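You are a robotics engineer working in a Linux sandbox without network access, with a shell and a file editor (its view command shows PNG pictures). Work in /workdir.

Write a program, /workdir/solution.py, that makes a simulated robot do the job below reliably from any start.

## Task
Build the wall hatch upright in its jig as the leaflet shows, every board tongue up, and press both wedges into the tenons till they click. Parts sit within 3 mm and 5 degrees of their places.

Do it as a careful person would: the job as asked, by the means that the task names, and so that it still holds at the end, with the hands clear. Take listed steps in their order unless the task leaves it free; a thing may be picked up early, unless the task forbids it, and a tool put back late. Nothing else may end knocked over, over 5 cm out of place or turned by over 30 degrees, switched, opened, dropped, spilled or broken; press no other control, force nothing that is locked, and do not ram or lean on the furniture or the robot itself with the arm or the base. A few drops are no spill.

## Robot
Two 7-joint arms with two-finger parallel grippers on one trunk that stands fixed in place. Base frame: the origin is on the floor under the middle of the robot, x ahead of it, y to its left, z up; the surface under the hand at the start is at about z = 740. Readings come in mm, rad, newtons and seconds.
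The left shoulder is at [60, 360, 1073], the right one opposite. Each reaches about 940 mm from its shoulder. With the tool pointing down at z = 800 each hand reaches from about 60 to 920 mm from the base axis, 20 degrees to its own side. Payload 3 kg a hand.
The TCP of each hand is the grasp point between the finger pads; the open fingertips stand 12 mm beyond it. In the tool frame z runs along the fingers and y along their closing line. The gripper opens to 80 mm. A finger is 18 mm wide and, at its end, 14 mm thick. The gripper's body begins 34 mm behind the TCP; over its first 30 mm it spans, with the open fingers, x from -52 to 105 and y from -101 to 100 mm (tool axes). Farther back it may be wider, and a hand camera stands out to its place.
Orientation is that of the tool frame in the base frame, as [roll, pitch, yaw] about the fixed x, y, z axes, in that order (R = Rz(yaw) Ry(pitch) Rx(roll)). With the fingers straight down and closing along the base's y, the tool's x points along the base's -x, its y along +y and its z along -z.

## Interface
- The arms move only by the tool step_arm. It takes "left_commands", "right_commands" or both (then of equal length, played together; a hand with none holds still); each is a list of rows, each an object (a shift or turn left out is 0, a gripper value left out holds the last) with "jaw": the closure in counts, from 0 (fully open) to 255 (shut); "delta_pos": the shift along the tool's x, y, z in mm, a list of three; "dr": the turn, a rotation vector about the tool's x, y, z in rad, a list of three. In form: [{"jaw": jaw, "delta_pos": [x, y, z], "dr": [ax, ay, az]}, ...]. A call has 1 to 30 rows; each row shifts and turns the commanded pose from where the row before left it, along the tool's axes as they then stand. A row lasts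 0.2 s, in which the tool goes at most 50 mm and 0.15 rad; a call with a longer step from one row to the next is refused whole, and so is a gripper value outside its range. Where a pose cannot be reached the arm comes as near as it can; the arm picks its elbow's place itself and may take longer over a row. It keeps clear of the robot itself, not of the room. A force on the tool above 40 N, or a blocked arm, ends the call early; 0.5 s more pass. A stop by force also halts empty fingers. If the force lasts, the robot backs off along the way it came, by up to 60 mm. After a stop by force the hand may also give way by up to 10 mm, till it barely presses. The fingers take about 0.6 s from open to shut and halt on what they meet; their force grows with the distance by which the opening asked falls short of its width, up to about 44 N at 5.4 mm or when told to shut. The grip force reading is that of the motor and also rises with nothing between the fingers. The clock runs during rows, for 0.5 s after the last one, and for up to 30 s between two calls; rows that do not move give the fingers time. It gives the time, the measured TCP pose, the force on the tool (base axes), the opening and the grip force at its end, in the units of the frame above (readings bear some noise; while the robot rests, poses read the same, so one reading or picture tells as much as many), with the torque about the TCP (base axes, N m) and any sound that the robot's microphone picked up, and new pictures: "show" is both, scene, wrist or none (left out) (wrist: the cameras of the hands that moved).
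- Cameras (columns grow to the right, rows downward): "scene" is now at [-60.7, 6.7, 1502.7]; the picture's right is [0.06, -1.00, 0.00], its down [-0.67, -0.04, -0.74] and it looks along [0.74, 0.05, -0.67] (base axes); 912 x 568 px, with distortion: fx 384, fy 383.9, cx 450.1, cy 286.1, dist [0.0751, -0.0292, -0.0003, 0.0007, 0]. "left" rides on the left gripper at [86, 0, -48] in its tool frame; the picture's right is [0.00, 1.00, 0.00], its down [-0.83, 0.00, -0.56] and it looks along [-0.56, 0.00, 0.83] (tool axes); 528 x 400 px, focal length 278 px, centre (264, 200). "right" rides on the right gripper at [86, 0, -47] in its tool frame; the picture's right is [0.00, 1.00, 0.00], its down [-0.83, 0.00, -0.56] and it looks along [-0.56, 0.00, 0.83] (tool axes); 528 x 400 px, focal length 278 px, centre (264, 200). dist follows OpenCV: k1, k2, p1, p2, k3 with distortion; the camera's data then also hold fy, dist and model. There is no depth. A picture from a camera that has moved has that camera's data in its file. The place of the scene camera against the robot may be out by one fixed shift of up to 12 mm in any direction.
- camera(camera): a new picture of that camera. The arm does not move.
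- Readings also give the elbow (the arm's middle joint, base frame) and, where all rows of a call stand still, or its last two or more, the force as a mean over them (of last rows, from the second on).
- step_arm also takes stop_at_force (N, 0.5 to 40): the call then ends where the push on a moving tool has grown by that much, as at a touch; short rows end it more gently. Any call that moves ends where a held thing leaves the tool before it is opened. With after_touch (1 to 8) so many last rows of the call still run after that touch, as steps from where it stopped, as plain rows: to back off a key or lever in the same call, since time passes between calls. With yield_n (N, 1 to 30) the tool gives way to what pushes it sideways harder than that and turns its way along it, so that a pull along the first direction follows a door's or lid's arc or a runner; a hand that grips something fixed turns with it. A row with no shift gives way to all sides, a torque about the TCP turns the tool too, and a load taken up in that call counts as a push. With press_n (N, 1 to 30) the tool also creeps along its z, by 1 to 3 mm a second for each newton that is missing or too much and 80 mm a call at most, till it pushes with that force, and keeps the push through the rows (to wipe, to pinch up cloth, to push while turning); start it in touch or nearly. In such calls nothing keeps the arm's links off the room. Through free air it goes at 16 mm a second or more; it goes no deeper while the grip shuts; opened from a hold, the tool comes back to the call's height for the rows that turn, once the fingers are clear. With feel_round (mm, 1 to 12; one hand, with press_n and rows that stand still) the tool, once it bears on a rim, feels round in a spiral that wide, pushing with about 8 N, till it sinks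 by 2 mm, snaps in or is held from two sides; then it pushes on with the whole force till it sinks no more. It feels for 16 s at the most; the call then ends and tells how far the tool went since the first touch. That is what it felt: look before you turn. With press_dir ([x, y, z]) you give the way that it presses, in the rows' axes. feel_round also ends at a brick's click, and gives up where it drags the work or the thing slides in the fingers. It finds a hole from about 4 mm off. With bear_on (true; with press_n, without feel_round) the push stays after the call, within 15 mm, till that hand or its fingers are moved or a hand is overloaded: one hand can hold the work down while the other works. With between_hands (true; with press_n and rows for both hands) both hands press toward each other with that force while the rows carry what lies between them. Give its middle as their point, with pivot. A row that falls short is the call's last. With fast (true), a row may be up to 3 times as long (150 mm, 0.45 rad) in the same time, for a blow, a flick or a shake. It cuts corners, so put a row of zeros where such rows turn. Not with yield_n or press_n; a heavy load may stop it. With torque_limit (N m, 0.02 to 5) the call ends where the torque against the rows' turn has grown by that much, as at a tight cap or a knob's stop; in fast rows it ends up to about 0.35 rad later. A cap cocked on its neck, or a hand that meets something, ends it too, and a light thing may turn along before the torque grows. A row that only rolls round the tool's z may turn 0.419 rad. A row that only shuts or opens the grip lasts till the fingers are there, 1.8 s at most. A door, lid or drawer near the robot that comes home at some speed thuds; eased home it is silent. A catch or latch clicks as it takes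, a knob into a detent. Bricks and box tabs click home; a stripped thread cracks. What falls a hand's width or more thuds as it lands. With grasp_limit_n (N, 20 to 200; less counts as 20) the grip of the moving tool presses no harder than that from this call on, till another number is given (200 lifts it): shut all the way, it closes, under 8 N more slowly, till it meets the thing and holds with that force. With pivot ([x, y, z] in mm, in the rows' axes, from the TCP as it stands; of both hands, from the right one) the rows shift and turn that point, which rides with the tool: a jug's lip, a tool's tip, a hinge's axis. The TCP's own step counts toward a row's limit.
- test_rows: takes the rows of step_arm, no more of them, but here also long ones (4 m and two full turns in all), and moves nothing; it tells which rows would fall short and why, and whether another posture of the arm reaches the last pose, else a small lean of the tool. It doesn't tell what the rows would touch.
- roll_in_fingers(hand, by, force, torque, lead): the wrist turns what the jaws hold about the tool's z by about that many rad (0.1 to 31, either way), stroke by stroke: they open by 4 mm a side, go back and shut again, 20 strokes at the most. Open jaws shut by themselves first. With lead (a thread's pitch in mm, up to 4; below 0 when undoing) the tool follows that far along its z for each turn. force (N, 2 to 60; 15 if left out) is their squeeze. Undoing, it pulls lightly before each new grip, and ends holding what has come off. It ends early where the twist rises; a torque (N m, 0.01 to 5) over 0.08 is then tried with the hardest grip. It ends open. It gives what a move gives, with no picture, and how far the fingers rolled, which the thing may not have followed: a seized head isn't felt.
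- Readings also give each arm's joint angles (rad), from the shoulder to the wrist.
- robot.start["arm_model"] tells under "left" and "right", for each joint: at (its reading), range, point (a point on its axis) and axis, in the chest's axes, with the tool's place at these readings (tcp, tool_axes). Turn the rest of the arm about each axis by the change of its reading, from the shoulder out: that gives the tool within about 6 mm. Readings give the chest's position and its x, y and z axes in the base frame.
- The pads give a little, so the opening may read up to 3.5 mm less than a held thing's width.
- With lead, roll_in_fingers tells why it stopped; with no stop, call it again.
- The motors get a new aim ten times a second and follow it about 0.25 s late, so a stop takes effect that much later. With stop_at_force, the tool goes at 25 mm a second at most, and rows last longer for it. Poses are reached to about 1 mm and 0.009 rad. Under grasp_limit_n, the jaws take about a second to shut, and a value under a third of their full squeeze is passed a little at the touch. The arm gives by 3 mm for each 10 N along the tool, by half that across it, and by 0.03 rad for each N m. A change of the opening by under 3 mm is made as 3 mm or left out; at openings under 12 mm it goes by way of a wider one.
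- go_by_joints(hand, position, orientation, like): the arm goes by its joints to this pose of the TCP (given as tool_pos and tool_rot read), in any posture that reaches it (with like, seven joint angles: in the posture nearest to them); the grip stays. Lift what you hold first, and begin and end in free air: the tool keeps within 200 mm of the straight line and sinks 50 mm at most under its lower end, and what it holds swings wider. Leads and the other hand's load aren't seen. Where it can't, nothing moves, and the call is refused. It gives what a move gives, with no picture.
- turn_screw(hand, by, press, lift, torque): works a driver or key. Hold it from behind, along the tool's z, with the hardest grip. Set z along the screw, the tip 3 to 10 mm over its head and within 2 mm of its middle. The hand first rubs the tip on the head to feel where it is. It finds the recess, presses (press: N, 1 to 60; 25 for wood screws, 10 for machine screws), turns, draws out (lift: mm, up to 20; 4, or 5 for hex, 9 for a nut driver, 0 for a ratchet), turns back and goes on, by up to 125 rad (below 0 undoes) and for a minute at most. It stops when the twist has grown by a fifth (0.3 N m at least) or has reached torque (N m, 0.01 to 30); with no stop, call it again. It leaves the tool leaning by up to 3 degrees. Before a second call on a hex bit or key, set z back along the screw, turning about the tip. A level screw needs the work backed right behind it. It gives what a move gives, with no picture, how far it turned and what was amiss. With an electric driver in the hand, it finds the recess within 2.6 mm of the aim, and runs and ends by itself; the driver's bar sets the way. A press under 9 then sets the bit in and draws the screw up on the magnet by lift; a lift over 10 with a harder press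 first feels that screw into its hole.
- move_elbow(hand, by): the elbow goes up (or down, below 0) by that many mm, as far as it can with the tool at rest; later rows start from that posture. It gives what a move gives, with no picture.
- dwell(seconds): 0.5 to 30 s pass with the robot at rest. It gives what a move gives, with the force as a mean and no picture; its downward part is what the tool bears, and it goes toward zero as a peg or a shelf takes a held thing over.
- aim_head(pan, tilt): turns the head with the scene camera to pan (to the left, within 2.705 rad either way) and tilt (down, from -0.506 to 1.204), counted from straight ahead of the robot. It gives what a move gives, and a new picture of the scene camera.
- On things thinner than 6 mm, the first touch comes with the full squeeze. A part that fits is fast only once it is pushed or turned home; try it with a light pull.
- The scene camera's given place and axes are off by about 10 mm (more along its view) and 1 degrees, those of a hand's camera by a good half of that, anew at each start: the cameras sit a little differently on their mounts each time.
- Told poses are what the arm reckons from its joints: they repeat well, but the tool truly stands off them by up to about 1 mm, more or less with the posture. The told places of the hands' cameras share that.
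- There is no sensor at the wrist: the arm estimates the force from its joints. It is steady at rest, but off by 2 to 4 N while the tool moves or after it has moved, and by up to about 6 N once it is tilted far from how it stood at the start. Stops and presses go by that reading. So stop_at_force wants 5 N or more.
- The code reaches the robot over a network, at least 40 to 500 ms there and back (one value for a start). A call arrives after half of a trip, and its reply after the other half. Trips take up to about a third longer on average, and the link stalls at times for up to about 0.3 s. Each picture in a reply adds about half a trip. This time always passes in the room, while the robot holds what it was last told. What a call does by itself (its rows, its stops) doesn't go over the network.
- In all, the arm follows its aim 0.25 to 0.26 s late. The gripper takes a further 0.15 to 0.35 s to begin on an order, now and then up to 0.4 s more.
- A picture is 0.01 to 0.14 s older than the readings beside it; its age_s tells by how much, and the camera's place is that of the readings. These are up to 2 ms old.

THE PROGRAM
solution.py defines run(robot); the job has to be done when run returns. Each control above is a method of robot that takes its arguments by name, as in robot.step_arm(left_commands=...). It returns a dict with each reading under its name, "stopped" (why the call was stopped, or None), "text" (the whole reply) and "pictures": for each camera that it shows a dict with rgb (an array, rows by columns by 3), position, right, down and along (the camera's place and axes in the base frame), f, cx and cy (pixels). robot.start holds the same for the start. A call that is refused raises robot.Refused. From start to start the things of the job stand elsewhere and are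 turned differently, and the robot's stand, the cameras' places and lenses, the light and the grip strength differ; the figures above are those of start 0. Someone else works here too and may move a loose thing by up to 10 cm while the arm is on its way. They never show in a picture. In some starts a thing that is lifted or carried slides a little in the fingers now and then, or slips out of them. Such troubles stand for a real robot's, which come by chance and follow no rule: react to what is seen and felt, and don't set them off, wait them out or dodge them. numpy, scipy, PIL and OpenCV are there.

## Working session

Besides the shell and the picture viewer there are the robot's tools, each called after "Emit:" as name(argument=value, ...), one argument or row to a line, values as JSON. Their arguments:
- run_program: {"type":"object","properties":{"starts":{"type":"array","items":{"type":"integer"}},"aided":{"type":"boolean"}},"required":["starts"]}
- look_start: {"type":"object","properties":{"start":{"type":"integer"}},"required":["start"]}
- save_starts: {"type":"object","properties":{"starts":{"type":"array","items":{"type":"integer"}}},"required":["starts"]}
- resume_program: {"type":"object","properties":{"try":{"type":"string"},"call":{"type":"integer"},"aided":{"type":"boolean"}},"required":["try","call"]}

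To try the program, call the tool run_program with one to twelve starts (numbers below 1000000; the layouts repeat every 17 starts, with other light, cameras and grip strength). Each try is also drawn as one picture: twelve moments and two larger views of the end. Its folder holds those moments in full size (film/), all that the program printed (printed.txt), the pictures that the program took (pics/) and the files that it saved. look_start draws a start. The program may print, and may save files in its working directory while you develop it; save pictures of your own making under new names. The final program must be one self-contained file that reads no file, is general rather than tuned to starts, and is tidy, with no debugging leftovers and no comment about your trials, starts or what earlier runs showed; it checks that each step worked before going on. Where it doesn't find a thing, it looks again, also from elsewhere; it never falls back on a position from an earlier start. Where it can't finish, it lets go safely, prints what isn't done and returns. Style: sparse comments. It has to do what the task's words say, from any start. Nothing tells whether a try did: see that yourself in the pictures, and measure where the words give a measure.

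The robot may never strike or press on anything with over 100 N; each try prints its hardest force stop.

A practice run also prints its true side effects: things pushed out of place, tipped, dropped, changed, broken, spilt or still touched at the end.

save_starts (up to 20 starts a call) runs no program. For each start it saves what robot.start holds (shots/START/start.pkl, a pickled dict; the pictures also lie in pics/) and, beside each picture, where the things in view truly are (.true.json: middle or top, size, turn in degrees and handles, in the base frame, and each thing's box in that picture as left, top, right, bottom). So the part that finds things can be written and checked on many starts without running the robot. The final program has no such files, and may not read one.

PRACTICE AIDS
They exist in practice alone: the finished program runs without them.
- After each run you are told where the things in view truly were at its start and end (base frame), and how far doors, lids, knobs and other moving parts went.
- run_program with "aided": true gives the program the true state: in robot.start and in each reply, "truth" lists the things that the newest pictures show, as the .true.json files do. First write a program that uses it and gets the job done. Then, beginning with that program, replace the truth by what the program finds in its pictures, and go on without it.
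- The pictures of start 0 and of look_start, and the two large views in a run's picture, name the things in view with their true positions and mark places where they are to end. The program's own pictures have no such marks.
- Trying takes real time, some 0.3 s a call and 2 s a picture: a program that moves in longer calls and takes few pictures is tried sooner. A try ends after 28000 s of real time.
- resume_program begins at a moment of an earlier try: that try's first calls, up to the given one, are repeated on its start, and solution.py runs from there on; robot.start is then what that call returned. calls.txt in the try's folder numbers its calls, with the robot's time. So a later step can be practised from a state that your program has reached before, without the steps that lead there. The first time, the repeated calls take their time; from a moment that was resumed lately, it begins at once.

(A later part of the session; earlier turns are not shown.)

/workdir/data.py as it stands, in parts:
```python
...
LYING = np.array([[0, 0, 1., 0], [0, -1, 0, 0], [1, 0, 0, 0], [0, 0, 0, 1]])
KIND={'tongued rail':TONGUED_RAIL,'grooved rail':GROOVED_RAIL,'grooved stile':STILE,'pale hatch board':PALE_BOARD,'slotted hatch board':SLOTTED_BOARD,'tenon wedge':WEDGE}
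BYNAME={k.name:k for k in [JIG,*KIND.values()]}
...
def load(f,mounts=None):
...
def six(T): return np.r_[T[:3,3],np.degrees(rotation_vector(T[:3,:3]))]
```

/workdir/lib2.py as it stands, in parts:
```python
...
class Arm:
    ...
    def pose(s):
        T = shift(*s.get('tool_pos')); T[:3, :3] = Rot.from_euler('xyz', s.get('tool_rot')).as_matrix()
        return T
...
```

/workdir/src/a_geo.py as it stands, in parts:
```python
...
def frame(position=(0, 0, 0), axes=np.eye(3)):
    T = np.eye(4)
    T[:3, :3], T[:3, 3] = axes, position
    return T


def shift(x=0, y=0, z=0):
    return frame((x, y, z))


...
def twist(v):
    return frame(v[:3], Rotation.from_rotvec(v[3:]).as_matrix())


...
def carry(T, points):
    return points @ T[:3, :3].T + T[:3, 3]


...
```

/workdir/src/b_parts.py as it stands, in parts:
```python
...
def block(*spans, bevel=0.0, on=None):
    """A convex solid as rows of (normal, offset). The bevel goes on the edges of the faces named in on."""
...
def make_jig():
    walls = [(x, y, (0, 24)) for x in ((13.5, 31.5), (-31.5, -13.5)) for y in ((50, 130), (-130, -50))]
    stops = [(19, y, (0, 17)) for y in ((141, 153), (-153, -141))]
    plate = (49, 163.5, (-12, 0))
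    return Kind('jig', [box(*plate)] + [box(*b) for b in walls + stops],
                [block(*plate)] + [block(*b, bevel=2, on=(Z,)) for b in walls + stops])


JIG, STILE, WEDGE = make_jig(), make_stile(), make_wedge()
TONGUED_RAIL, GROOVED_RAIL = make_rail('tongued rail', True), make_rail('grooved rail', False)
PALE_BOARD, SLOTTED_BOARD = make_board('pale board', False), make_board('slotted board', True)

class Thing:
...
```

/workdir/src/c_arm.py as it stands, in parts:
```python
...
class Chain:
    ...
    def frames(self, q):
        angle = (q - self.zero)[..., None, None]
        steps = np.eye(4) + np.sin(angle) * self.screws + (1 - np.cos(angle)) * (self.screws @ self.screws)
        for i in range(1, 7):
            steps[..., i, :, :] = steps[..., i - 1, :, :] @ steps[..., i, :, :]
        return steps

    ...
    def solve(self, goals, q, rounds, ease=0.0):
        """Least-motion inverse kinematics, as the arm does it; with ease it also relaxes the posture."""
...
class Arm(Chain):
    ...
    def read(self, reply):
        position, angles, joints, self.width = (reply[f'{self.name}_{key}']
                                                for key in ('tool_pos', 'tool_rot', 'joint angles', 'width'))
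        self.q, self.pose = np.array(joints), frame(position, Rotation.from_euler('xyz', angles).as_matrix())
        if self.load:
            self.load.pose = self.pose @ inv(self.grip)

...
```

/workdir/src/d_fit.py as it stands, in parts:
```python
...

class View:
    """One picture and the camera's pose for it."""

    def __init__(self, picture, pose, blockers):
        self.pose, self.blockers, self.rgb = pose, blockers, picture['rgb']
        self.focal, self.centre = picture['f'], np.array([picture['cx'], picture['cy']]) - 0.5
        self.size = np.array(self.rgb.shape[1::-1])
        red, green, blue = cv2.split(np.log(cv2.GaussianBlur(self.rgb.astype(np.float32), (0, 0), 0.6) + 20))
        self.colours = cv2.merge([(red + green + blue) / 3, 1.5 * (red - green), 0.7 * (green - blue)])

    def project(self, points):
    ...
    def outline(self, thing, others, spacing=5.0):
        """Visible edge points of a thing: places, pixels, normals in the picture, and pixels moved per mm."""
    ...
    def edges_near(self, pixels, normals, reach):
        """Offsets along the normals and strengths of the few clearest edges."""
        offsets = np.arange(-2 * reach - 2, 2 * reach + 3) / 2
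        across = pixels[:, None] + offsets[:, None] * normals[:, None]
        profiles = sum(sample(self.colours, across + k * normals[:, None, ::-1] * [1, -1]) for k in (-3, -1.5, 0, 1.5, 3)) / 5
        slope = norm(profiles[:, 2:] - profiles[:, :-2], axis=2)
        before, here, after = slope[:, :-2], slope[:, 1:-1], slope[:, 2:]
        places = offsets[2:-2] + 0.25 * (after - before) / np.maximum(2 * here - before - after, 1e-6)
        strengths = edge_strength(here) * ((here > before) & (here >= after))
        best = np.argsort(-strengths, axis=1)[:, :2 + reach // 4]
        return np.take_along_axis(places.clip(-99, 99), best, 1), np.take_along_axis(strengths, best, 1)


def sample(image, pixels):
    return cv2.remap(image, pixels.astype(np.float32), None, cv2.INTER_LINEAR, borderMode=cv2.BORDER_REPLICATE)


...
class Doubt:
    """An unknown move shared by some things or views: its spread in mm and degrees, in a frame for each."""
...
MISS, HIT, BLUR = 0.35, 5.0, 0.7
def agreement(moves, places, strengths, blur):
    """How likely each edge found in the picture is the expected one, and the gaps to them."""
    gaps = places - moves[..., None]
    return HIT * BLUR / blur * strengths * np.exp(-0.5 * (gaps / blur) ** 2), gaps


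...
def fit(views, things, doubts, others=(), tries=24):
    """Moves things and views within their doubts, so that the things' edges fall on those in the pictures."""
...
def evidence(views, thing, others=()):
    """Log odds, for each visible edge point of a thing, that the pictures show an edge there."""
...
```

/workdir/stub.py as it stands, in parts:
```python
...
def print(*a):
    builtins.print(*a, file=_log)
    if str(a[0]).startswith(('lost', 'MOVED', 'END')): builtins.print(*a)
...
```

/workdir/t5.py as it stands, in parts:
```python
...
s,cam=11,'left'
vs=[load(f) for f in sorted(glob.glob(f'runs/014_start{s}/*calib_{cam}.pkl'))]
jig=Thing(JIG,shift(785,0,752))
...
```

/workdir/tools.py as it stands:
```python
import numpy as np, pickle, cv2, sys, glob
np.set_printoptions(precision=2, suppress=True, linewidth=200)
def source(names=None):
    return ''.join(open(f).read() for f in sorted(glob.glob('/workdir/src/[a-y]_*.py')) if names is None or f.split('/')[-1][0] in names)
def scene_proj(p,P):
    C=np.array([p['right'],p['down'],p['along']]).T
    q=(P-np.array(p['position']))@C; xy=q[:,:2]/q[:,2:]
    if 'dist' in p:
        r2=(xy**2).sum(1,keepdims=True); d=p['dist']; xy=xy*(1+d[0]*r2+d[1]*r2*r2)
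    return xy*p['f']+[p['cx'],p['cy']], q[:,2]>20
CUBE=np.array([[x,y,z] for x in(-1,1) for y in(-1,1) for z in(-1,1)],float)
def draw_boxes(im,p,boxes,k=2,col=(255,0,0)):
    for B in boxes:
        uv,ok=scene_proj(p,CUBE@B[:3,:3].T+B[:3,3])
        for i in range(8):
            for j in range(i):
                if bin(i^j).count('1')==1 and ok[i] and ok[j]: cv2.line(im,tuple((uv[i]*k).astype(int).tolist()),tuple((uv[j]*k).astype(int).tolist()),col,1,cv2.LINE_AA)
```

View /workdir/v/a.png

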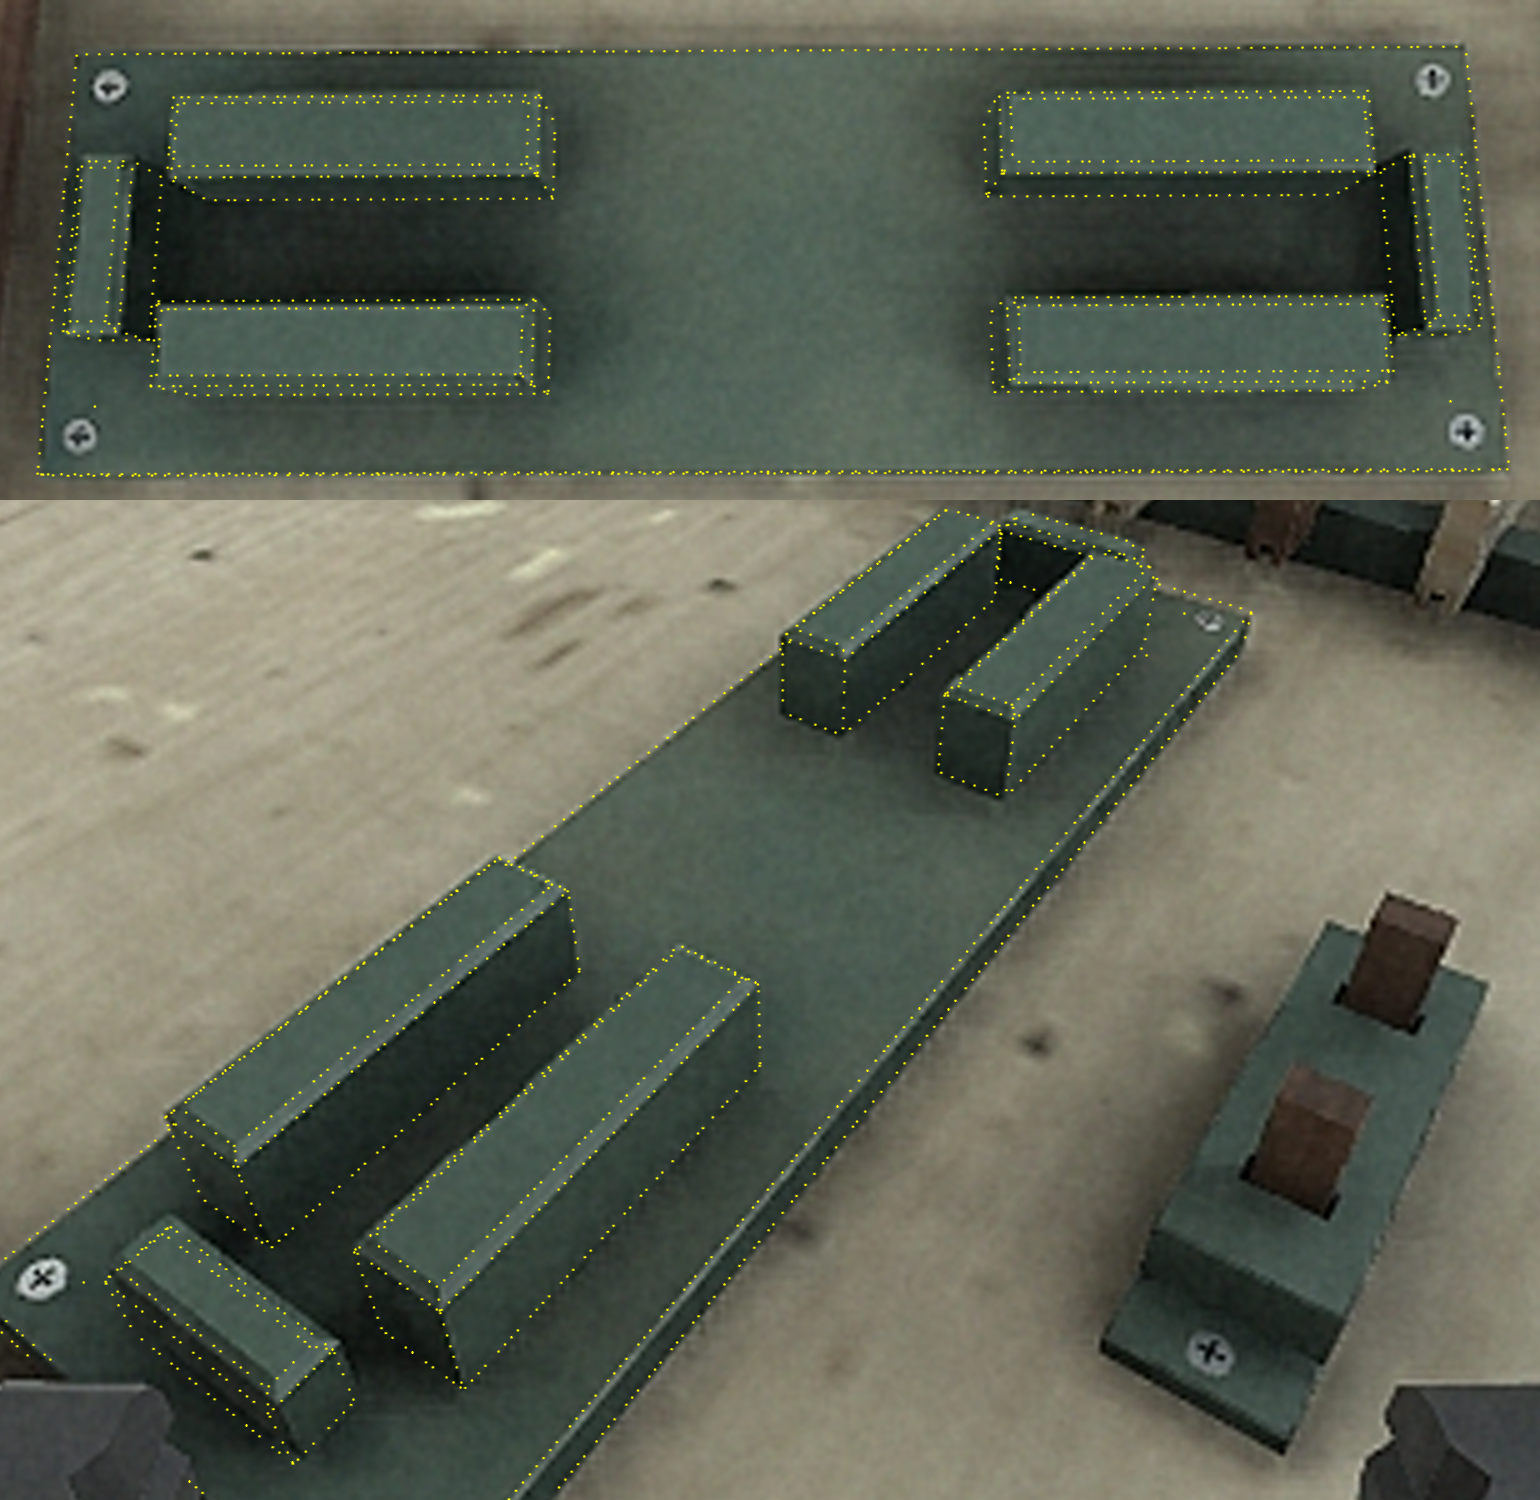

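```bash
cd /workdir && python - <<'EOF'
s=open('src/d_fit.py').read()
s=s.replace("""        red, green, blue = cv2.split(np.log(cv2.GaussianBlur(self.rgb.astype(np.float32), (0, 0), 0.6) + 20))
        self.colours = cv2.merge([(red + green + blue) / 3, 1.5 * (red - green), 0.7 * (green - blue)])
""","""        self.smooth = cv2.GaussianBlur(self.rgb.astype(np.float32), (0, 0), 0.6) + 20
""")
s=s.replace("""        offsets = np.arange(-2 * reach - 2, 2 * reach + 3) / 2
        across = pixels[:, None] + offsets[:, None] * normals[:, None]
        profiles = sum(sample(self.colours, across + k * normals[:, None, ::-1] * [1, -1]) for k in (-3, -1.5, 0, 1.5, 3)) / 5
        slope = norm(profiles[:, 2:] - profiles[:, :-2], axis=2)
""","""        offsets = np.arange(-2 * reach - 2, 2 * reach + 3) / 2
        across = pixels[:, None] + offsets[:, None] * normals[:, None]
        profiles = sum(sample(self.smooth, across + k * normals[:, None, ::-1] * [1, -1]) for k in (-3, -1.5, 0, 1.5, 3))
        slope = norm((profiles[:, 2:] - profiles[:, :-2]) / cv2.blur(profiles, (13, 1))[:, 1:-1] @ CONTRASTS, axis=2)
""")
s=s.replace("class View:","CONTRASTS = np.float32([[0.33, 1.5, 0], [0.33, -1.5, 0.7], [0.33, 0, -0.7]])\n\n\nclass View:")
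open('src/d_fit.py','w').write(s)
s=open('src/b_parts.py').read()
s=s.replace("stops = [(19, y, (0, 17))","stops = [(19, y, (0, 20))").replace("[block(*plate)] +","[block(*plate, bevel=1, on=(Z,))] +")
open('src/b_parts.py','w').write(s)
EOF
cat >> data.py <<'EOF'
class Dims:
    """joint estimate of plane offsets over many fitted groups"""
    def __init__(s,kinds,mirror):
        s.keys={}; s.idx={}; s.dual={}
        for k in kinds:
            ids=np.zeros((len(k.points),2),int)
            for i,(p,f) in enumerate(zip(k.points,k.faces)):
                for j in(0,1):
                    n=f[j].copy(); d=n@p
                    for a in mirror.get(k.name,()):
                        if n[a]<-1e-6: n[a]*=-1
                    ids[i,j]=s.keys.setdefault((k.name,*(n.round(2)+0).tolist(),round(float(d),1)),len(s.keys))
            s.idx[k]=ids; s.dual[k]=inv(np.concatenate([k.faces,k.tangents[:,None]],1))[:,:,:2]
        n=len(s.keys); s.H=np.zeros((n,n)); s.g=np.zeros(n); s.c=np.zeros(n); s.hit=np.zeros(n)
    def add(s,views,things,doubts,others=()):
        Js=[];Ks=[];W=[];G=[]
        for view,thing in itertools.product(views,things):
            points,pixels,normals,slopes=view.outline(thing,{*things,*others})
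            if not len(points): continue
            J=np.zeros((len(points),len(doubts),6))
            for (i,doubt),(owner,sign) in itertools.product(enumerate(doubts),((thing,1),(view,-1))):
                if owner in doubt.frames:
                    F=doubt.frames[owner]; push=sign*slopes@F[:3,:3]
                    J[:,i]+=np.hstack([push,np.cross(carry(inv(F),points),push)])*doubt.spread
            K=np.zeros((len(points),len(s.keys)))
            odds,gaps=agreement(np.zeros(len(points)),*view.edges_near(pixels,normals,3),.9)
            w=odds/(MISS+odds.sum(1,keepdims=True))
            if thing.kind in s.idx:
                loc=carry(inv(thing.pose),points); n=((loc[:,None]-thing.kind.points)**2).sum(2).argmin(1)
                d=((slopes@thing.pose[:3,:3])[:,:,None]*s.dual[thing.kind][n]).sum(1)
                for j in(0,1):
                    K[np.arange(len(n)),s.idx[thing.kind][n,j]]+=d[:,j]; np.add.at(s.c,s.idx[thing.kind][n,j],1); np.add.at(s.hit,s.idx[thing.kind][n,j],w.sum(1))
            Js.append(J.reshape(len(J),-1)); Ks.append(K); W.append(w.sum(1)); G.append((w*gaps).sum(1))
        J,K,W,G=map(np.concatenate,(Js,Ks,W,G))
        A=(J.T*W)@J+np.eye(J.shape[1]); B=(J.T*W)@K
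        s.H+=(K.T*W)@K-B.T@np.linalg.solve(A,B); s.g+=K.T@G
    def report(s,least=30):
        H=s.H+np.eye(len(s.g))*(s.c*.01+1); x=np.linalg.solve(H,s.g); e=np.sqrt(np.diag(inv(H)))
        for k,i in sorted(s.keys.items()):
            if s.c[i]>least: print(k,'%+.2f +-%.2f n%d hit %.2f'%(x[i],e[i],s.c[i],s.hit[i]/s.c[i]))
EOF
cat > t4.py <<'EOF'
from data import *
out={}; D=Dims([JIG],{'jig':(0,1)}); P=[]; V=[]
for s in range(2,14):
    out[s]={}
    for cam in('left','right'):
        vs=[load(f) for f in sorted(glob.glob(f'runs/014_start{s}/*calib_{cam}.pkl'))]
        jig=Thing(JIG,shift(785,0,752)@twist(RANDOM.normal(size=6)*[6,6,6,0,0,.02]))
        doubts=[Doubt((8,(.1,.1,2)),(jig,jig.pose)),Doubt((7,.6),*[(v,v.pose) for v in vs])]+[Doubt((.5,.1),(v,v.tool)) for v in vs]
        fit(vs,[jig],doubts); D.add(vs,[jig],doubts)
        M=[six(inv(v.tool@v.told)@v.pose) for v in vs]
        P.append(np.r_[six(jig.pose),evidence(vs,jig).mean()])
        out[s][cam]=vs[0].told@twist(np.mean(M,0)*[1,1,1,*[np.pi/180]*3])
for k in(0,1): print(np.mean(P[k::2],0),np.std(P[k::2],0))
pickle.dump(out,open('mounts.pkl','wb')); D.report()
EOF
python t4.py
```

```text
[783.49   0.1  755.03   0.04   0.11  -0.01   0.66] [0.66 1.56 0.41 0.05 0.12 0.13 0.12]
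[784.12  -0.72 754.56  -0.06   0.08   0.05   0.64] [0.54 0.66 0.35 0.03 0.07 0.07 0.1 ]
('jig', 0.0, 0.0, -1.0, 12.0) +0.82 +-0.05 n7528 hit 0.88
('jig', 0.0, 0.0, 1.0, 0.0) -1.51 +-0.04 n25174 hit 0.73
('jig', 0.0, 0.0, 1.0, 20.0) -0.93 +-0.05 n3688 hit 0.47
('jig', 0.0, 0.0, 1.0, 24.0) -0.66 +-0.04 n16463 hit 0.67
('jig', 0.0, 0.71, 0.71, -87.0) +0.18 +-0.06 n3362 hit 0.54
('jig', 0.0, 0.71, 0.71, -19.8) +0.01 +-0.04 n3258 hit 0.71
('jig', 0.0, 0.71, 0.71, 107.5) -0.82 +-0.05 n3142 hit 0.80
('jig', 0.0, 0.71, 0.71, 114.9) -1.22 +-0.05 n5600 hit 0.82
('jig', 0.0, 0.71, 0.71, 120.9) -1.10 +-0.06 n3031 hit 0.58
('jig', 0.0, 1.0, 0.0, -141.0) +0.54 +-0.06 n3699 hit 0.69
('jig', 0.0, 1.0, 0.0, -50.0) +0.35 +-0.03 n4615 hit 0.76
('jig', 0.0, 1.0, 0.0, 130.0) -1.13 +-0.06 n3003 hit 0.76
('jig', 0.0, 1.0, 0.0, 153.0) -0.98 +-0.07 n2221 hit 0.55
('jig', 0.0, 1.0, 0.0, 163.5) -0.66 +-0.07 n3373 hit 0.82
('jig', 0.71, 0.0, 0.71, 6.0) +0.06 +-0.03 n14603 hit 0.74
('jig', 0.71, 0.0, 0.71, 26.2) -0.49 +-0.04 n2353 hit 0.64
('jig', 0.71, 0.0, 0.71, 33.9) -0.54 +-0.03 n23712 hit 0.78
('jig', 0.71, 0.0, 0.71, 37.8) -0.22 +-0.03 n14229 hit 0.79
('jig', 1.0, 0.0, 0.0, -13.5) +0.41 +-0.01 n12399 hit 0.82
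('jig', 1.0, 0.0, 0.0, 19.0) +0.25 +-0.03 n3096 hit 0.68
('jig', 1.0, 0.0, 0.0, 31.5) +0.15 +-0.02 n12140 hit 0.82
('jig', 1.0, 0.0, 0.0, 49.0) +0.42 +-0.02 n19065 hit 0.87
```

```bash
cd /workdir && python - <<'EOF'
from data import *
for s in range(2,14):
    print(s,[{k:v for k,v in load(glob.glob(f'runs/014_start{s}/*_{cam}.pkl')[0]).d['picture'].items() if k not in('rgb','position','right','down','along','age_s')} for cam in('left','right')])
print(load('runs/014_start2/000_survey_scene.pkl').d['picture'].keys())
EOF
cat ba3.py | head -60
```

```text
2 [{'f': 277.9, 'cx': 264.0, 'cy': 200.0}, {'f': 277.9, 'cx': 264.0, 'cy': 200.0}]
3 [{'f': 277.9, 'cx': 264.0, 'cy': 200.0}, {'f': 277.9, 'cx': 264.0, 'cy': 200.0}]
4 [{'f': 277.9, 'cx': 264.0, 'cy': 200.0}, {'f': 277.9, 'cx': 264.0, 'cy': 200.0}]
5 [{'f': 277.9, 'cx': 264.0, 'cy': 200.0}, {'f': 277.9, 'cx': 264.0, 'cy': 200.0}]
6 [{'f': 277.9, 'cx': 264.0, 'cy': 200.0}, {'f': 277.9, 'cx': 264.0, 'cy': 200.0}]
7 [{'f': 277.9, 'cx': 264.0, 'cy': 200.0}, {'f': 277.9, 'cx': 264.0, 'cy': 200.0}]
8 [{'f': 277.9, 'cx': 264.0, 'cy': 200.0}, {'f': 277.9, 'cx': 264.0, 'cy': 200.0}]
9 [{'f': 277.9, 'cx': 264.0, 'cy': 200.0}, {'f': 277.9, 'cx': 264.0, 'cy': 200.0}]
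10 [{'f': 277.9, 'cx': 264.0, 'cy': 200.0}, {'f': 277.9, 'cx': 264.0, 'cy': 200.0}]
11 [{'f': 277.9, 'cx': 264.0, 'cy': 200.0}, {'f': 277.9, 'cx': 264.0, 'cy': 200.0}]
12 [{'f': 277.9, 'cx': 264.0, 'cy': 200.0}, {'f': 277.9, 'cx': 264.0, 'cy': 200.0}]
13 [{'f': 277.9, 'cx': 264.0, 'cy': 200.0}, {'f': 277.9, 'cx': 264.0, 'cy': 200.0}]
dict_keys(['position', 'right', 'down', 'along', 'f', 'cx', 'cy', 'fy', 'dist', 'model', 'age_s', 'rgb'])
from ana import *
from scipy.sparse import lil_matrix
ds=[load(p) for p in sorted(glob.glob('runs/004_start0/[lr]*.pkl'))]
K,S=pickle.load(open('K0.pkl','rb')); tracks=pickle.load(open('tracks.pkl','rb'))
I=[];J=[];U=[]
for j,(g,ob) in enumerate(tracks):
    for i,u in ob: I.append(i);J.append(j);U.append(u)
nt=len(tracks)
for i,d in enumerate(ds):
    b=screws(d['rgb'])
    if not len(b): continue
    uv=proj(d,K[d['h']],S)
    for j in range(6):
        e=np.linalg.norm(b[:,:2]-uv[j],axis=1)
        if e.min()<3: I.append(i);J.append(nt+j);U.append(b[e.argmin(),:2])
I,J,U=map(np.array,(I,J,U)); n=len(ds)
H=np.array([d['h']=='right' for d in ds],int); c0=np.array([d['c'] for d in ds]); C0=np.array([d['C'] for d in ds])
sc=np.array([1,1,1,.003,.003,.003,.003,.01,1,1])
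def unpack(x):
    k=x[:20].reshape(2,10)*sc; e=x[20:20+6*n].reshape(n,6)*[1,1,1,.003,.003,.003]
    P=np.vstack([np.c_[x[20+6*n:-18].reshape(-1,2),np.full(nt,740.)],x[-18:].reshape(6,3)])
    c=c0+np.einsum('nij,nj->ni',C0,k[H,:3])+e[:,:3]
    C=Rot.from_rotvec(e[:,3:]).as_matrix()@C0@Rot.from_rotvec(k[H,3:6]).as_matrix()
    return k,e,P,c,C
def res(x):
    k,e,P,c,C=unpack(x)
    q=np.einsum('ni,nij->nj',P[J]-c[I],C[I]); xy=q[:,:2]/q[:,2:]; kk=k[H[I]]
    xy=xy*(1+kk[:,7:8]*(xy**2).sum(1,keepdims=True))*277.9*(1+kk[:,6:7])+[263.5,199.5]+kk[:,8:10]
    return np.r_[(xy-U).ravel()/0.3,(e/[.5,.5,.5,.002,.002,.002]).ravel()]
x0=np.r_[np.r_[K['left'],0,0]/sc,np.r_[K['right'],0,0]/sc,np.zeros(6*n),np.array([t[0][:2] for t in tracks]).ravel(),S.ravel()]
sp=lil_matrix((2*len(I)+6*n,len(x0)),dtype=int)
for r,(i,j) in enumerate(zip(I,J)):
    sp[2*r:2*r+2,10*H[i]:10*H[i]+10]=1; sp[2*r:2*r+2,20+6*i:26+6*i]=1
    if j<nt: sp[2*r:2*r+2,20+6*n+2*j:22+6*n+2*j]=1
    else: o=len(x0)-18+3*(j-nt); sp[2*r:2*r+2,o:o+3]=1
for r in range(6*n): sp[2*len(I)+r,20+r]=1
from scipy.optimize._numdiff import approx_derivative,group_columns
grp=group_columns(sp); x=x0.copy()
for it in range(15):
    r=res(x); Jm=approx_derivative(res,x,method='2-point',sparsity=(sp,grp),abs_step=1e-4)
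    w=np.ones(len(r)); w[:2*len(I)]=1/(1+(r[:2*len(I)]/1.5)**2)
    A=(Jm.T@Jm.multiply(w[:,None])).toarray(); x-=np.linalg.solve(A+1e-6*np.eye(len(x)),Jm.T@(w*r))
k,e,P,c,C=unpack(x); print('med px',np.median(abs(res(x)[:2*len(I)]))*.3)
sd=np.sqrt(np.diag(np.linalg.inv(A)))[:20].reshape(2,10)*sc
for h in range(2): print(k[h,:3],np.degrees(k[h,3:6]),k[h,6:8]*100,k[h,8:],' sd',sd[h,:3],sd[h,6:8]*100,sd[h,8:])
print(P[-6:])
for i in range(n): print(i,e[i,:3],np.degrees(e[i,3:]),(I==i).sum())
pickle.dump((k,c,C),open('ba.pkl','wb'))
```

```bash
cd /workdir && cat > t6.py <<'EOF'
from data import *
M0=pickle.load(open('mounts.pkl','rb'))
out={}; D=Dims([JIG,TONGUED_RAIL,GROOVED_RAIL,STILE,PALE_BOARD,SLOTTED_BOARD,WEDGE],{'jig':(0,1),'tongued rail':(0,1),'grooved rail':(0,1),'stile':(0,),'pale board':(0,1),'slotted board':(0,1),'wedge':(0,1)}); P=[]; V={'left':[],'right':[]}; E=[]
for s in range(2,14):
    out[s]={}
    fs=lambda c:sorted(glob.glob(f'runs/014_start{s}/*calib_{c}.pkl')+glob.glob(f'runs/014_start{s}/*over_{c}.pkl'))
    groups={c:[load(f,M0[s]) for f in fs(c)] for c in V}; vs=groups['left']+groups['right']
    things=[Thing(BYNAME[n],p) for n,p in load(glob.glob(f'runs/014_start{s}/*pick*.pkl')[0]).d['things']]
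    things=[Thing(BYNAME[n],p) for n,p in load(sorted(glob.glob(f'runs/014_start{s}/*pick*.pkl'))[0]).d['things']]
    jig=things[0]; T0=[t.pose for t in things]
    for rep in range(2):
        for v in vs: v.pose=v.tool@M0[s][v.d['cam']]
        for t,T in zip(things,T0): t.pose=T
        doubts=[Doubt((.1,.01),(jig,jig.pose))]+[Doubt((3,.3),*[(v,v.pose) for v in g]) for g in groups.values()]+[Doubt((.6,.1),(v,v.tool)) for v in vs]
        doubts+=[Doubt(((2,2,.1),(.05,.05,.5)),(t,frame(t.middle))) for t in things[1:]]
        fit(vs,things,doubts,tries=1)
        for c,g in groups.items():
            m=np.mean([six(inv(v.tool@M0[s][c])@v.pose) for v in g],0); M0[s][c]=M0[s][c]@twist(m*[1,1,1,*[np.pi/180]*3])
    D.add(vs,things,doubts)
    for c,g in groups.items(): V[c].append([six(frame(-v.tool[:3,3])@v.pose@inv(v.tool@M0[s][c])@frame(v.tool[:3,3])) for v in g])
    E.append([evidence(vs,t,things).mean() for t in things])
for c in V: print(np.hstack([np.mean(V[c],0),np.std(V[c],0)]))
print(np.mean(E,0),np.min(E,0))
pickle.dump(M0,open('mounts2.pkl','wb')); D.report(150)
EOF
time python t6.py
```

```text
[[ 0.6  -0.17 -0.56  0.12  0.04  0.02  0.2   0.33  0.14  0.07  0.04  0.03]
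 [ 1.2   1.04 -0.73 -0.12 -0.04 -0.12  0.32  0.21  0.19  0.05  0.05  0.04]
 [ 0.23 -0.89 -0.1   0.07 -0.09  0.12  0.33  0.44  0.24  0.06  0.05  0.05]
 [ 0.86 -0.1  -0.26  0.08 -0.01 -0.04  0.24  0.23  0.14  0.05  0.07  0.08]
 [ 0.25  0.39 -0.44 -0.02 -0.04  0.02  0.36  0.28  0.33  0.04  0.05  0.07]
 [ 0.16 -0.99  0.13  0.06  0.01  0.06  0.14  0.13  0.23  0.04  0.04  0.05]
 [ 0.01 -1.22  0.7   0.05 -0.01  0.02  0.2   0.37  0.16  0.02  0.06  0.04]
 [-0.7  -1.27  0.42  0.02 -0.02 -0.05  0.25  0.32  0.19  0.05  0.04  0.04]
 [-0.1  -0.59  0.75  0.01 -0.02  0.02  0.22  0.27  0.19  0.03  0.06  0.05]]
[[-0.05 -1.29  0.64  0.17  0.05 -0.02  0.34  0.23  0.36  0.09  0.05  0.07]
 [ 0.94 -0.57 -0.35  0.09 -0.04  0.08  0.26  0.22  0.29  0.07  0.06  0.06]
 [-0.09  0.8  -0.03  0.06 -0.09 -0.04  0.47  0.57  1.25  0.13  0.13  0.11]
 [ 0.51 -0.11  0.75  0.02 -0.11  0.09  0.26  0.32  0.35  0.06  0.06  0.1 ]
 [-1.14  0.15  0.74 -0.03 -0.03 -0.12  0.45  0.41  0.39  0.04  0.06  0.07]
 [ 0.27  1.02 -1.15  0.01  0.02 -0.    0.25  0.23  0.36  0.05  0.07  0.07]
 [ 0.58  1.51 -1.16  0.08  0.05  0.02  0.32  0.29  0.37  0.03  0.05  0.07]
 [-0.7   1.86  0.04 -0.07  0.05  0.03  0.18  0.32  0.25  0.03  0.06  0.06]
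 [ 0.68  1.5   0.09 -0.   -0.04 -0.03  0.41  0.27  0.35  0.04  0.05  0.05]]
[0.66 0.94 1.05 1.07 1.08 0.78 0.75 0.78 0.79 0.84 0.77 0.82 0.83] [0.55 0.83 0.95 0.93 0.98 0.61 0.66 0.69 0.68 0.76 0.69 0.7  0.72]
('grooved rail', 0.0, 0.0, -1.0, 0.0) -0.14 +-0.09 n2168 hit 0.83
('grooved rail', 0.0, 0.0, 1.0, 34.0) -0.87 +-0.05 n6900 hit 0.85
('grooved rail', 0.0, 1.0, 0.0, -126.4) +0.40 +-0.08 n482 hit 0.80
('grooved rail', 0.0, 1.0, 0.0, 105.6) +0.05 +-0.09 n330 hit 0.87
('grooved rail', 0.0, 1.0, 0.0, 140.0) -0.36 +-0.07 n923 hit 0.82
('grooved rail', 1.0, 0.0, 0.0, -7.4) +0.35 +-0.05 n1113 hit 0.84
('grooved rail', 1.0, 0.0, 0.0, 13.0) -0.18 +-0.02 n7620 hit 0.85
('jig', 0.0, 0.0, -1.0, 12.0) +0.38 +-0.04 n10973 hit 0.88
('jig', 0.0, 0.0, 1.0, 0.0) -0.87 +-0.03 n35880 hit 0.73
('jig', 0.0, 0.0, 1.0, 20.0) -0.34 +-0.04 n5022 hit 0.55
('jig', 0.0, 0.0, 1.0, 24.0) +0.13 +-0.03 n23011 hit 0.67
('jig', 0.0, 0.71, 0.71, -87.0) +0.21 +-0.04 n4474 hit 0.60
('jig', 0.0, 0.71, 0.71, -19.8) +0.31 +-0.03 n4643 hit 0.71
('jig', 0.0, 0.71, 0.71, 107.5) +0.54 +-0.03 n4400 hit 0.80
('jig', 0.0, 0.71, 0.71, 114.9) +0.21 +-0.03 n8189 hit 0.80
('jig', 0.0, 0.71, 0.71, 120.9) +0.16 +-0.03 n4177 hit 0.65
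('jig', 0.0, 1.0, 0.0, -141.0) -0.39 +-0.03 n4431 hit 0.73
('jig', 0.0, 1.0, 0.0, -50.0) -0.03 +-0.02 n6335 hit 0.78
('jig', 0.0, 1.0, 0.0, 130.0) -0.20 +-0.03 n4707 hit 0.78
('jig', 0.0, 1.0, 0.0, 153.0) +0.00 +-0.04 n3553 hit 0.63
('jig', 0.0, 1.0, 0.0, 163.5) +0.65 +-0.03 n5963 hit 0.85
('jig', 0.71, 0.0, 0.71, 6.0) +0.63 +-0.02 n20851 hit 0.75
('jig', 0.71, 0.0, 0.71, 26.2) +0.12 +-0.03 n3164 hit 0.67
('jig', 0.71, 0.0, 0.71, 33.9) +0.17 +-0.02 n34436 hit 0.78
('jig', 0.71, 0.0, 0.71, 37.8) +0.55 +-0.02 n19953 hit 0.78
('jig', 1.0, 0.0, 0.0, -13.5) +0.29 +-0.01 n17999 hit 0.83
('jig', 1.0, 0.0, 0.0, 19.0) +0.43 +-0.02 n4059 hit 0.71
('jig', 1.0, 0.0, 0.0, 31.5) +0.34 +-0.01 n17052 hit 0.82
('jig', 1.0, 0.0, 0.0, 49.0) +0.79 +-0.01 n26914 hit 0.86
('pale board', 0.0, 0.0, -1.0, -36.0) +0.61 +-0.09 n525 hit 0.73
('pale board', 0.0, 0.0, -1.0, -6.0) +0.23 +-0.08 n584 hit 0.77
('pale board', 0.0, 0.0, -1.0, 0.0) +0.14 +-0.14 n812 hit 0.77
('pale board', 0.0, 0.0, 1.0, 36.0) -0.58 +-0.03 n32261 hit 0.77
('pale board', 0.0, 0.0, 1.0, 41.5) -0.38 +-0.03 n25011 hit 0.77
('pale board', 0.0, 0.71, -0.71, 71.1) +0.22 +-0.06 n806 hit 0.68
('pale board', 0.0, 0.71, 0.71, 96.5) +0.03 +-0.04 n2501 hit 0.71
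('pale board', 0.0, 1.0, 0.0, 102.0) -0.16 +-0.03 n10719 hit 0.74
('pale board', 0.71, 0.0, -0.71, 3.2) +0.15 +-0.03 n12436 hit 0.81
('pale board', 0.71, 0.0, 0.71, 28.6) -0.18 +-0.02 n40777 hit 0.84
('pale board', 0.71, 0.71, 0.0, 75.3) +0.42 +-0.02 n12613 hit 0.76
('pale board', 1.0, 0.0, 0.0, -2.5) +0.07 +-0.05 n1235 hit 0.73
('pale board', 1.0, 0.0, 0.0, 1.8) -0.09 +-0.01 n38216 hit 0.76
('pale board', 1.0, 0.0, 0.0, 6.0) +0.05 +-0.01 n37666 hit 0.84
('slotted board', 0.0, 0.0, 1.0, 36.0) -0.81 +-0.05 n6864 hit 0.77
('slotted board', 0.0, 0.0, 1.0, 41.5) -0.47 +-0.06 n4886 hit 0.82
('slotted board', 0.0, 0.71, -0.71, 71.1) -0.01 +-0.10 n171 hit 0.84
('slotted board', 0.0, 0.71, 0.71, 96.5) -0.16 +-0.07 n596 hit 0.73
('slotted board', 0.0, 1.0, 0.0, 102.0) -0.21 +-0.05 n2199 hit 0.74
('slotted board', 0.71, 0.0, -0.71, 3.2) +0.22 +-0.06 n2604 hit 0.83
('slotted board', 0.71, 0.0, 0.71, 28.6) -0.36 +-0.04 n9153 hit 0.83
('slotted board', 0.71, 0.71, 0.0, 75.3) +0.25 +-0.04 n2576 hit 0.79
('slotted board', 1.0, 0.0, 0.0, -2.5) -0.16 +-0.10 n262 hit 0.78
('slotted board', 1.0, 0.0, 0.0, 1.8) -0.19 +-0.02 n7445 hit 0.79
('slotted board', 1.0, 0.0, 0.0, 6.0) -0.03 +-0.02 n8254 hit 0.85
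('stile', 0.0, -1.0, 0.0, 14.0) -0.07 +-0.07 n1769 hit 0.86
('stile', 0.0, -1.0, 0.0, 17.0) +0.02 +-0.06 n6732 hit 0.87
('stile', 0.0, -0.99, 0.12, 31.4) -0.02 +-0.10 n560 hit 0.83
('stile', 0.0, -0.71, -0.71, 29.7) -0.24 +-0.15 n164 hit 0.81
('stile', 0.0, 0.0, -1.0, 0.0) -0.40 +-0.13 n1515 hit 0.83
('stile', 0.0, 0.0, -1.0, 30.0) -0.35 +-0.14 n541 hit 0.85
('stile', 0.0, 0.0, 1.0, 217.0) -0.60 +-0.13 n1377 hit 0.78
('stile', 0.0, 0.0, 1.0, 251.0) -0.34 +-0.22 n348 hit 0.86
('stile', 0.0, 0.71, -0.71, 24.0) +0.04 +-0.12 n332 hit 0.84
('stile', 0.0, 0.71, 0.71, 180.3) -0.30 +-0.12 n470 hit 0.87
('stile', 0.0, 0.99, 0.12, 23.4) +0.04 +-0.09 n607 hit 0.86
('stile', 0.0, 1.0, 0.0, 6.0) +0.00 +-0.06 n2835 hit 0.86
('stile', 0.0, 1.0, 0.0, 9.0) +0.17 +-0.07 n2238 hit 0.80
('stile', 0.0, 1.0, 0.0, 17.0) +0.11 +-0.06 n17025 hit 0.85
('stile', 0.71, 0.0, -0.71, 24.7) +0.14 +-0.10 n921 hit 0.80
('stile', 0.71, 0.0, 0.71, 181.0) +0.13 +-0.11 n657 hit 0.84
('stile', 1.0, 0.0, 0.0, -6.7) +0.17 +-0.02 n10007 hit 0.82
('stile', 1.0, 0.0, 0.0, 7.0) -0.24 +-0.03 n5793 hit 0.85
('stile', 1.0, 0.0, 0.0, 13.0) -0.16 +-0.02 n17003 hit 0.87
('tongued rail', 0.0, 0.0, -1.0, 0.0) -0.39 +-0.04 n6480 hit 0.85
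('tongued rail', 0.0, 0.0, 1.0, 34.0) -0.75 +-0.03 n20389 hit 0.85
('tongued rail', 0.0, 0.0, 1.0, 39.5) -0.27 +-0.04 n8932 hit 0.77
('tongued rail', 0.0, 1.0, 0.0, -126.4) +0.28 +-0.05 n1153 hit 0.79
('tongued rail', 0.0, 1.0, 0.0, 94.0) -0.10 +-0.08 n364 hit 0.72
('tongued rail', 0.0, 1.0, 0.0, 105.6) +0.10 +-0.05 n763 hit 0.86
('tongued rail', 0.0, 1.0, 0.0, 140.0) -0.34 +-0.04 n2047 hit 0.84
('tongued rail', 1.0, 0.0, 0.0, -7.4) +0.24 +-0.03 n2417 hit 0.84
('tongued rail', 1.0, 0.0, 0.0, 1.8) -0.41 +-0.01 n13374 hit 0.79
('tongued rail', 1.0, 0.0, 0.0, 13.0) -0.08 +-0.01 n19391 hit 0.85
('wedge', 0.0, 0.0, -1.0, 0.0) -0.53 +-0.14 n907 hit 0.57
('wedge', 0.0, 0.0, 1.0, 38.0) -0.67 +-0.05 n3092 hit 0.82
('wedge', 0.0, 1.0, -0.08, 1.0) +0.27 +-0.02 n6078 hit 0.79
('wedge', 1.0, 0.0, 0.0, 6.5) +0.05 +-0.02 n4885 hit 0.79
real	1m36.002s
user	1m57.617s
sys	0m1.806s
```

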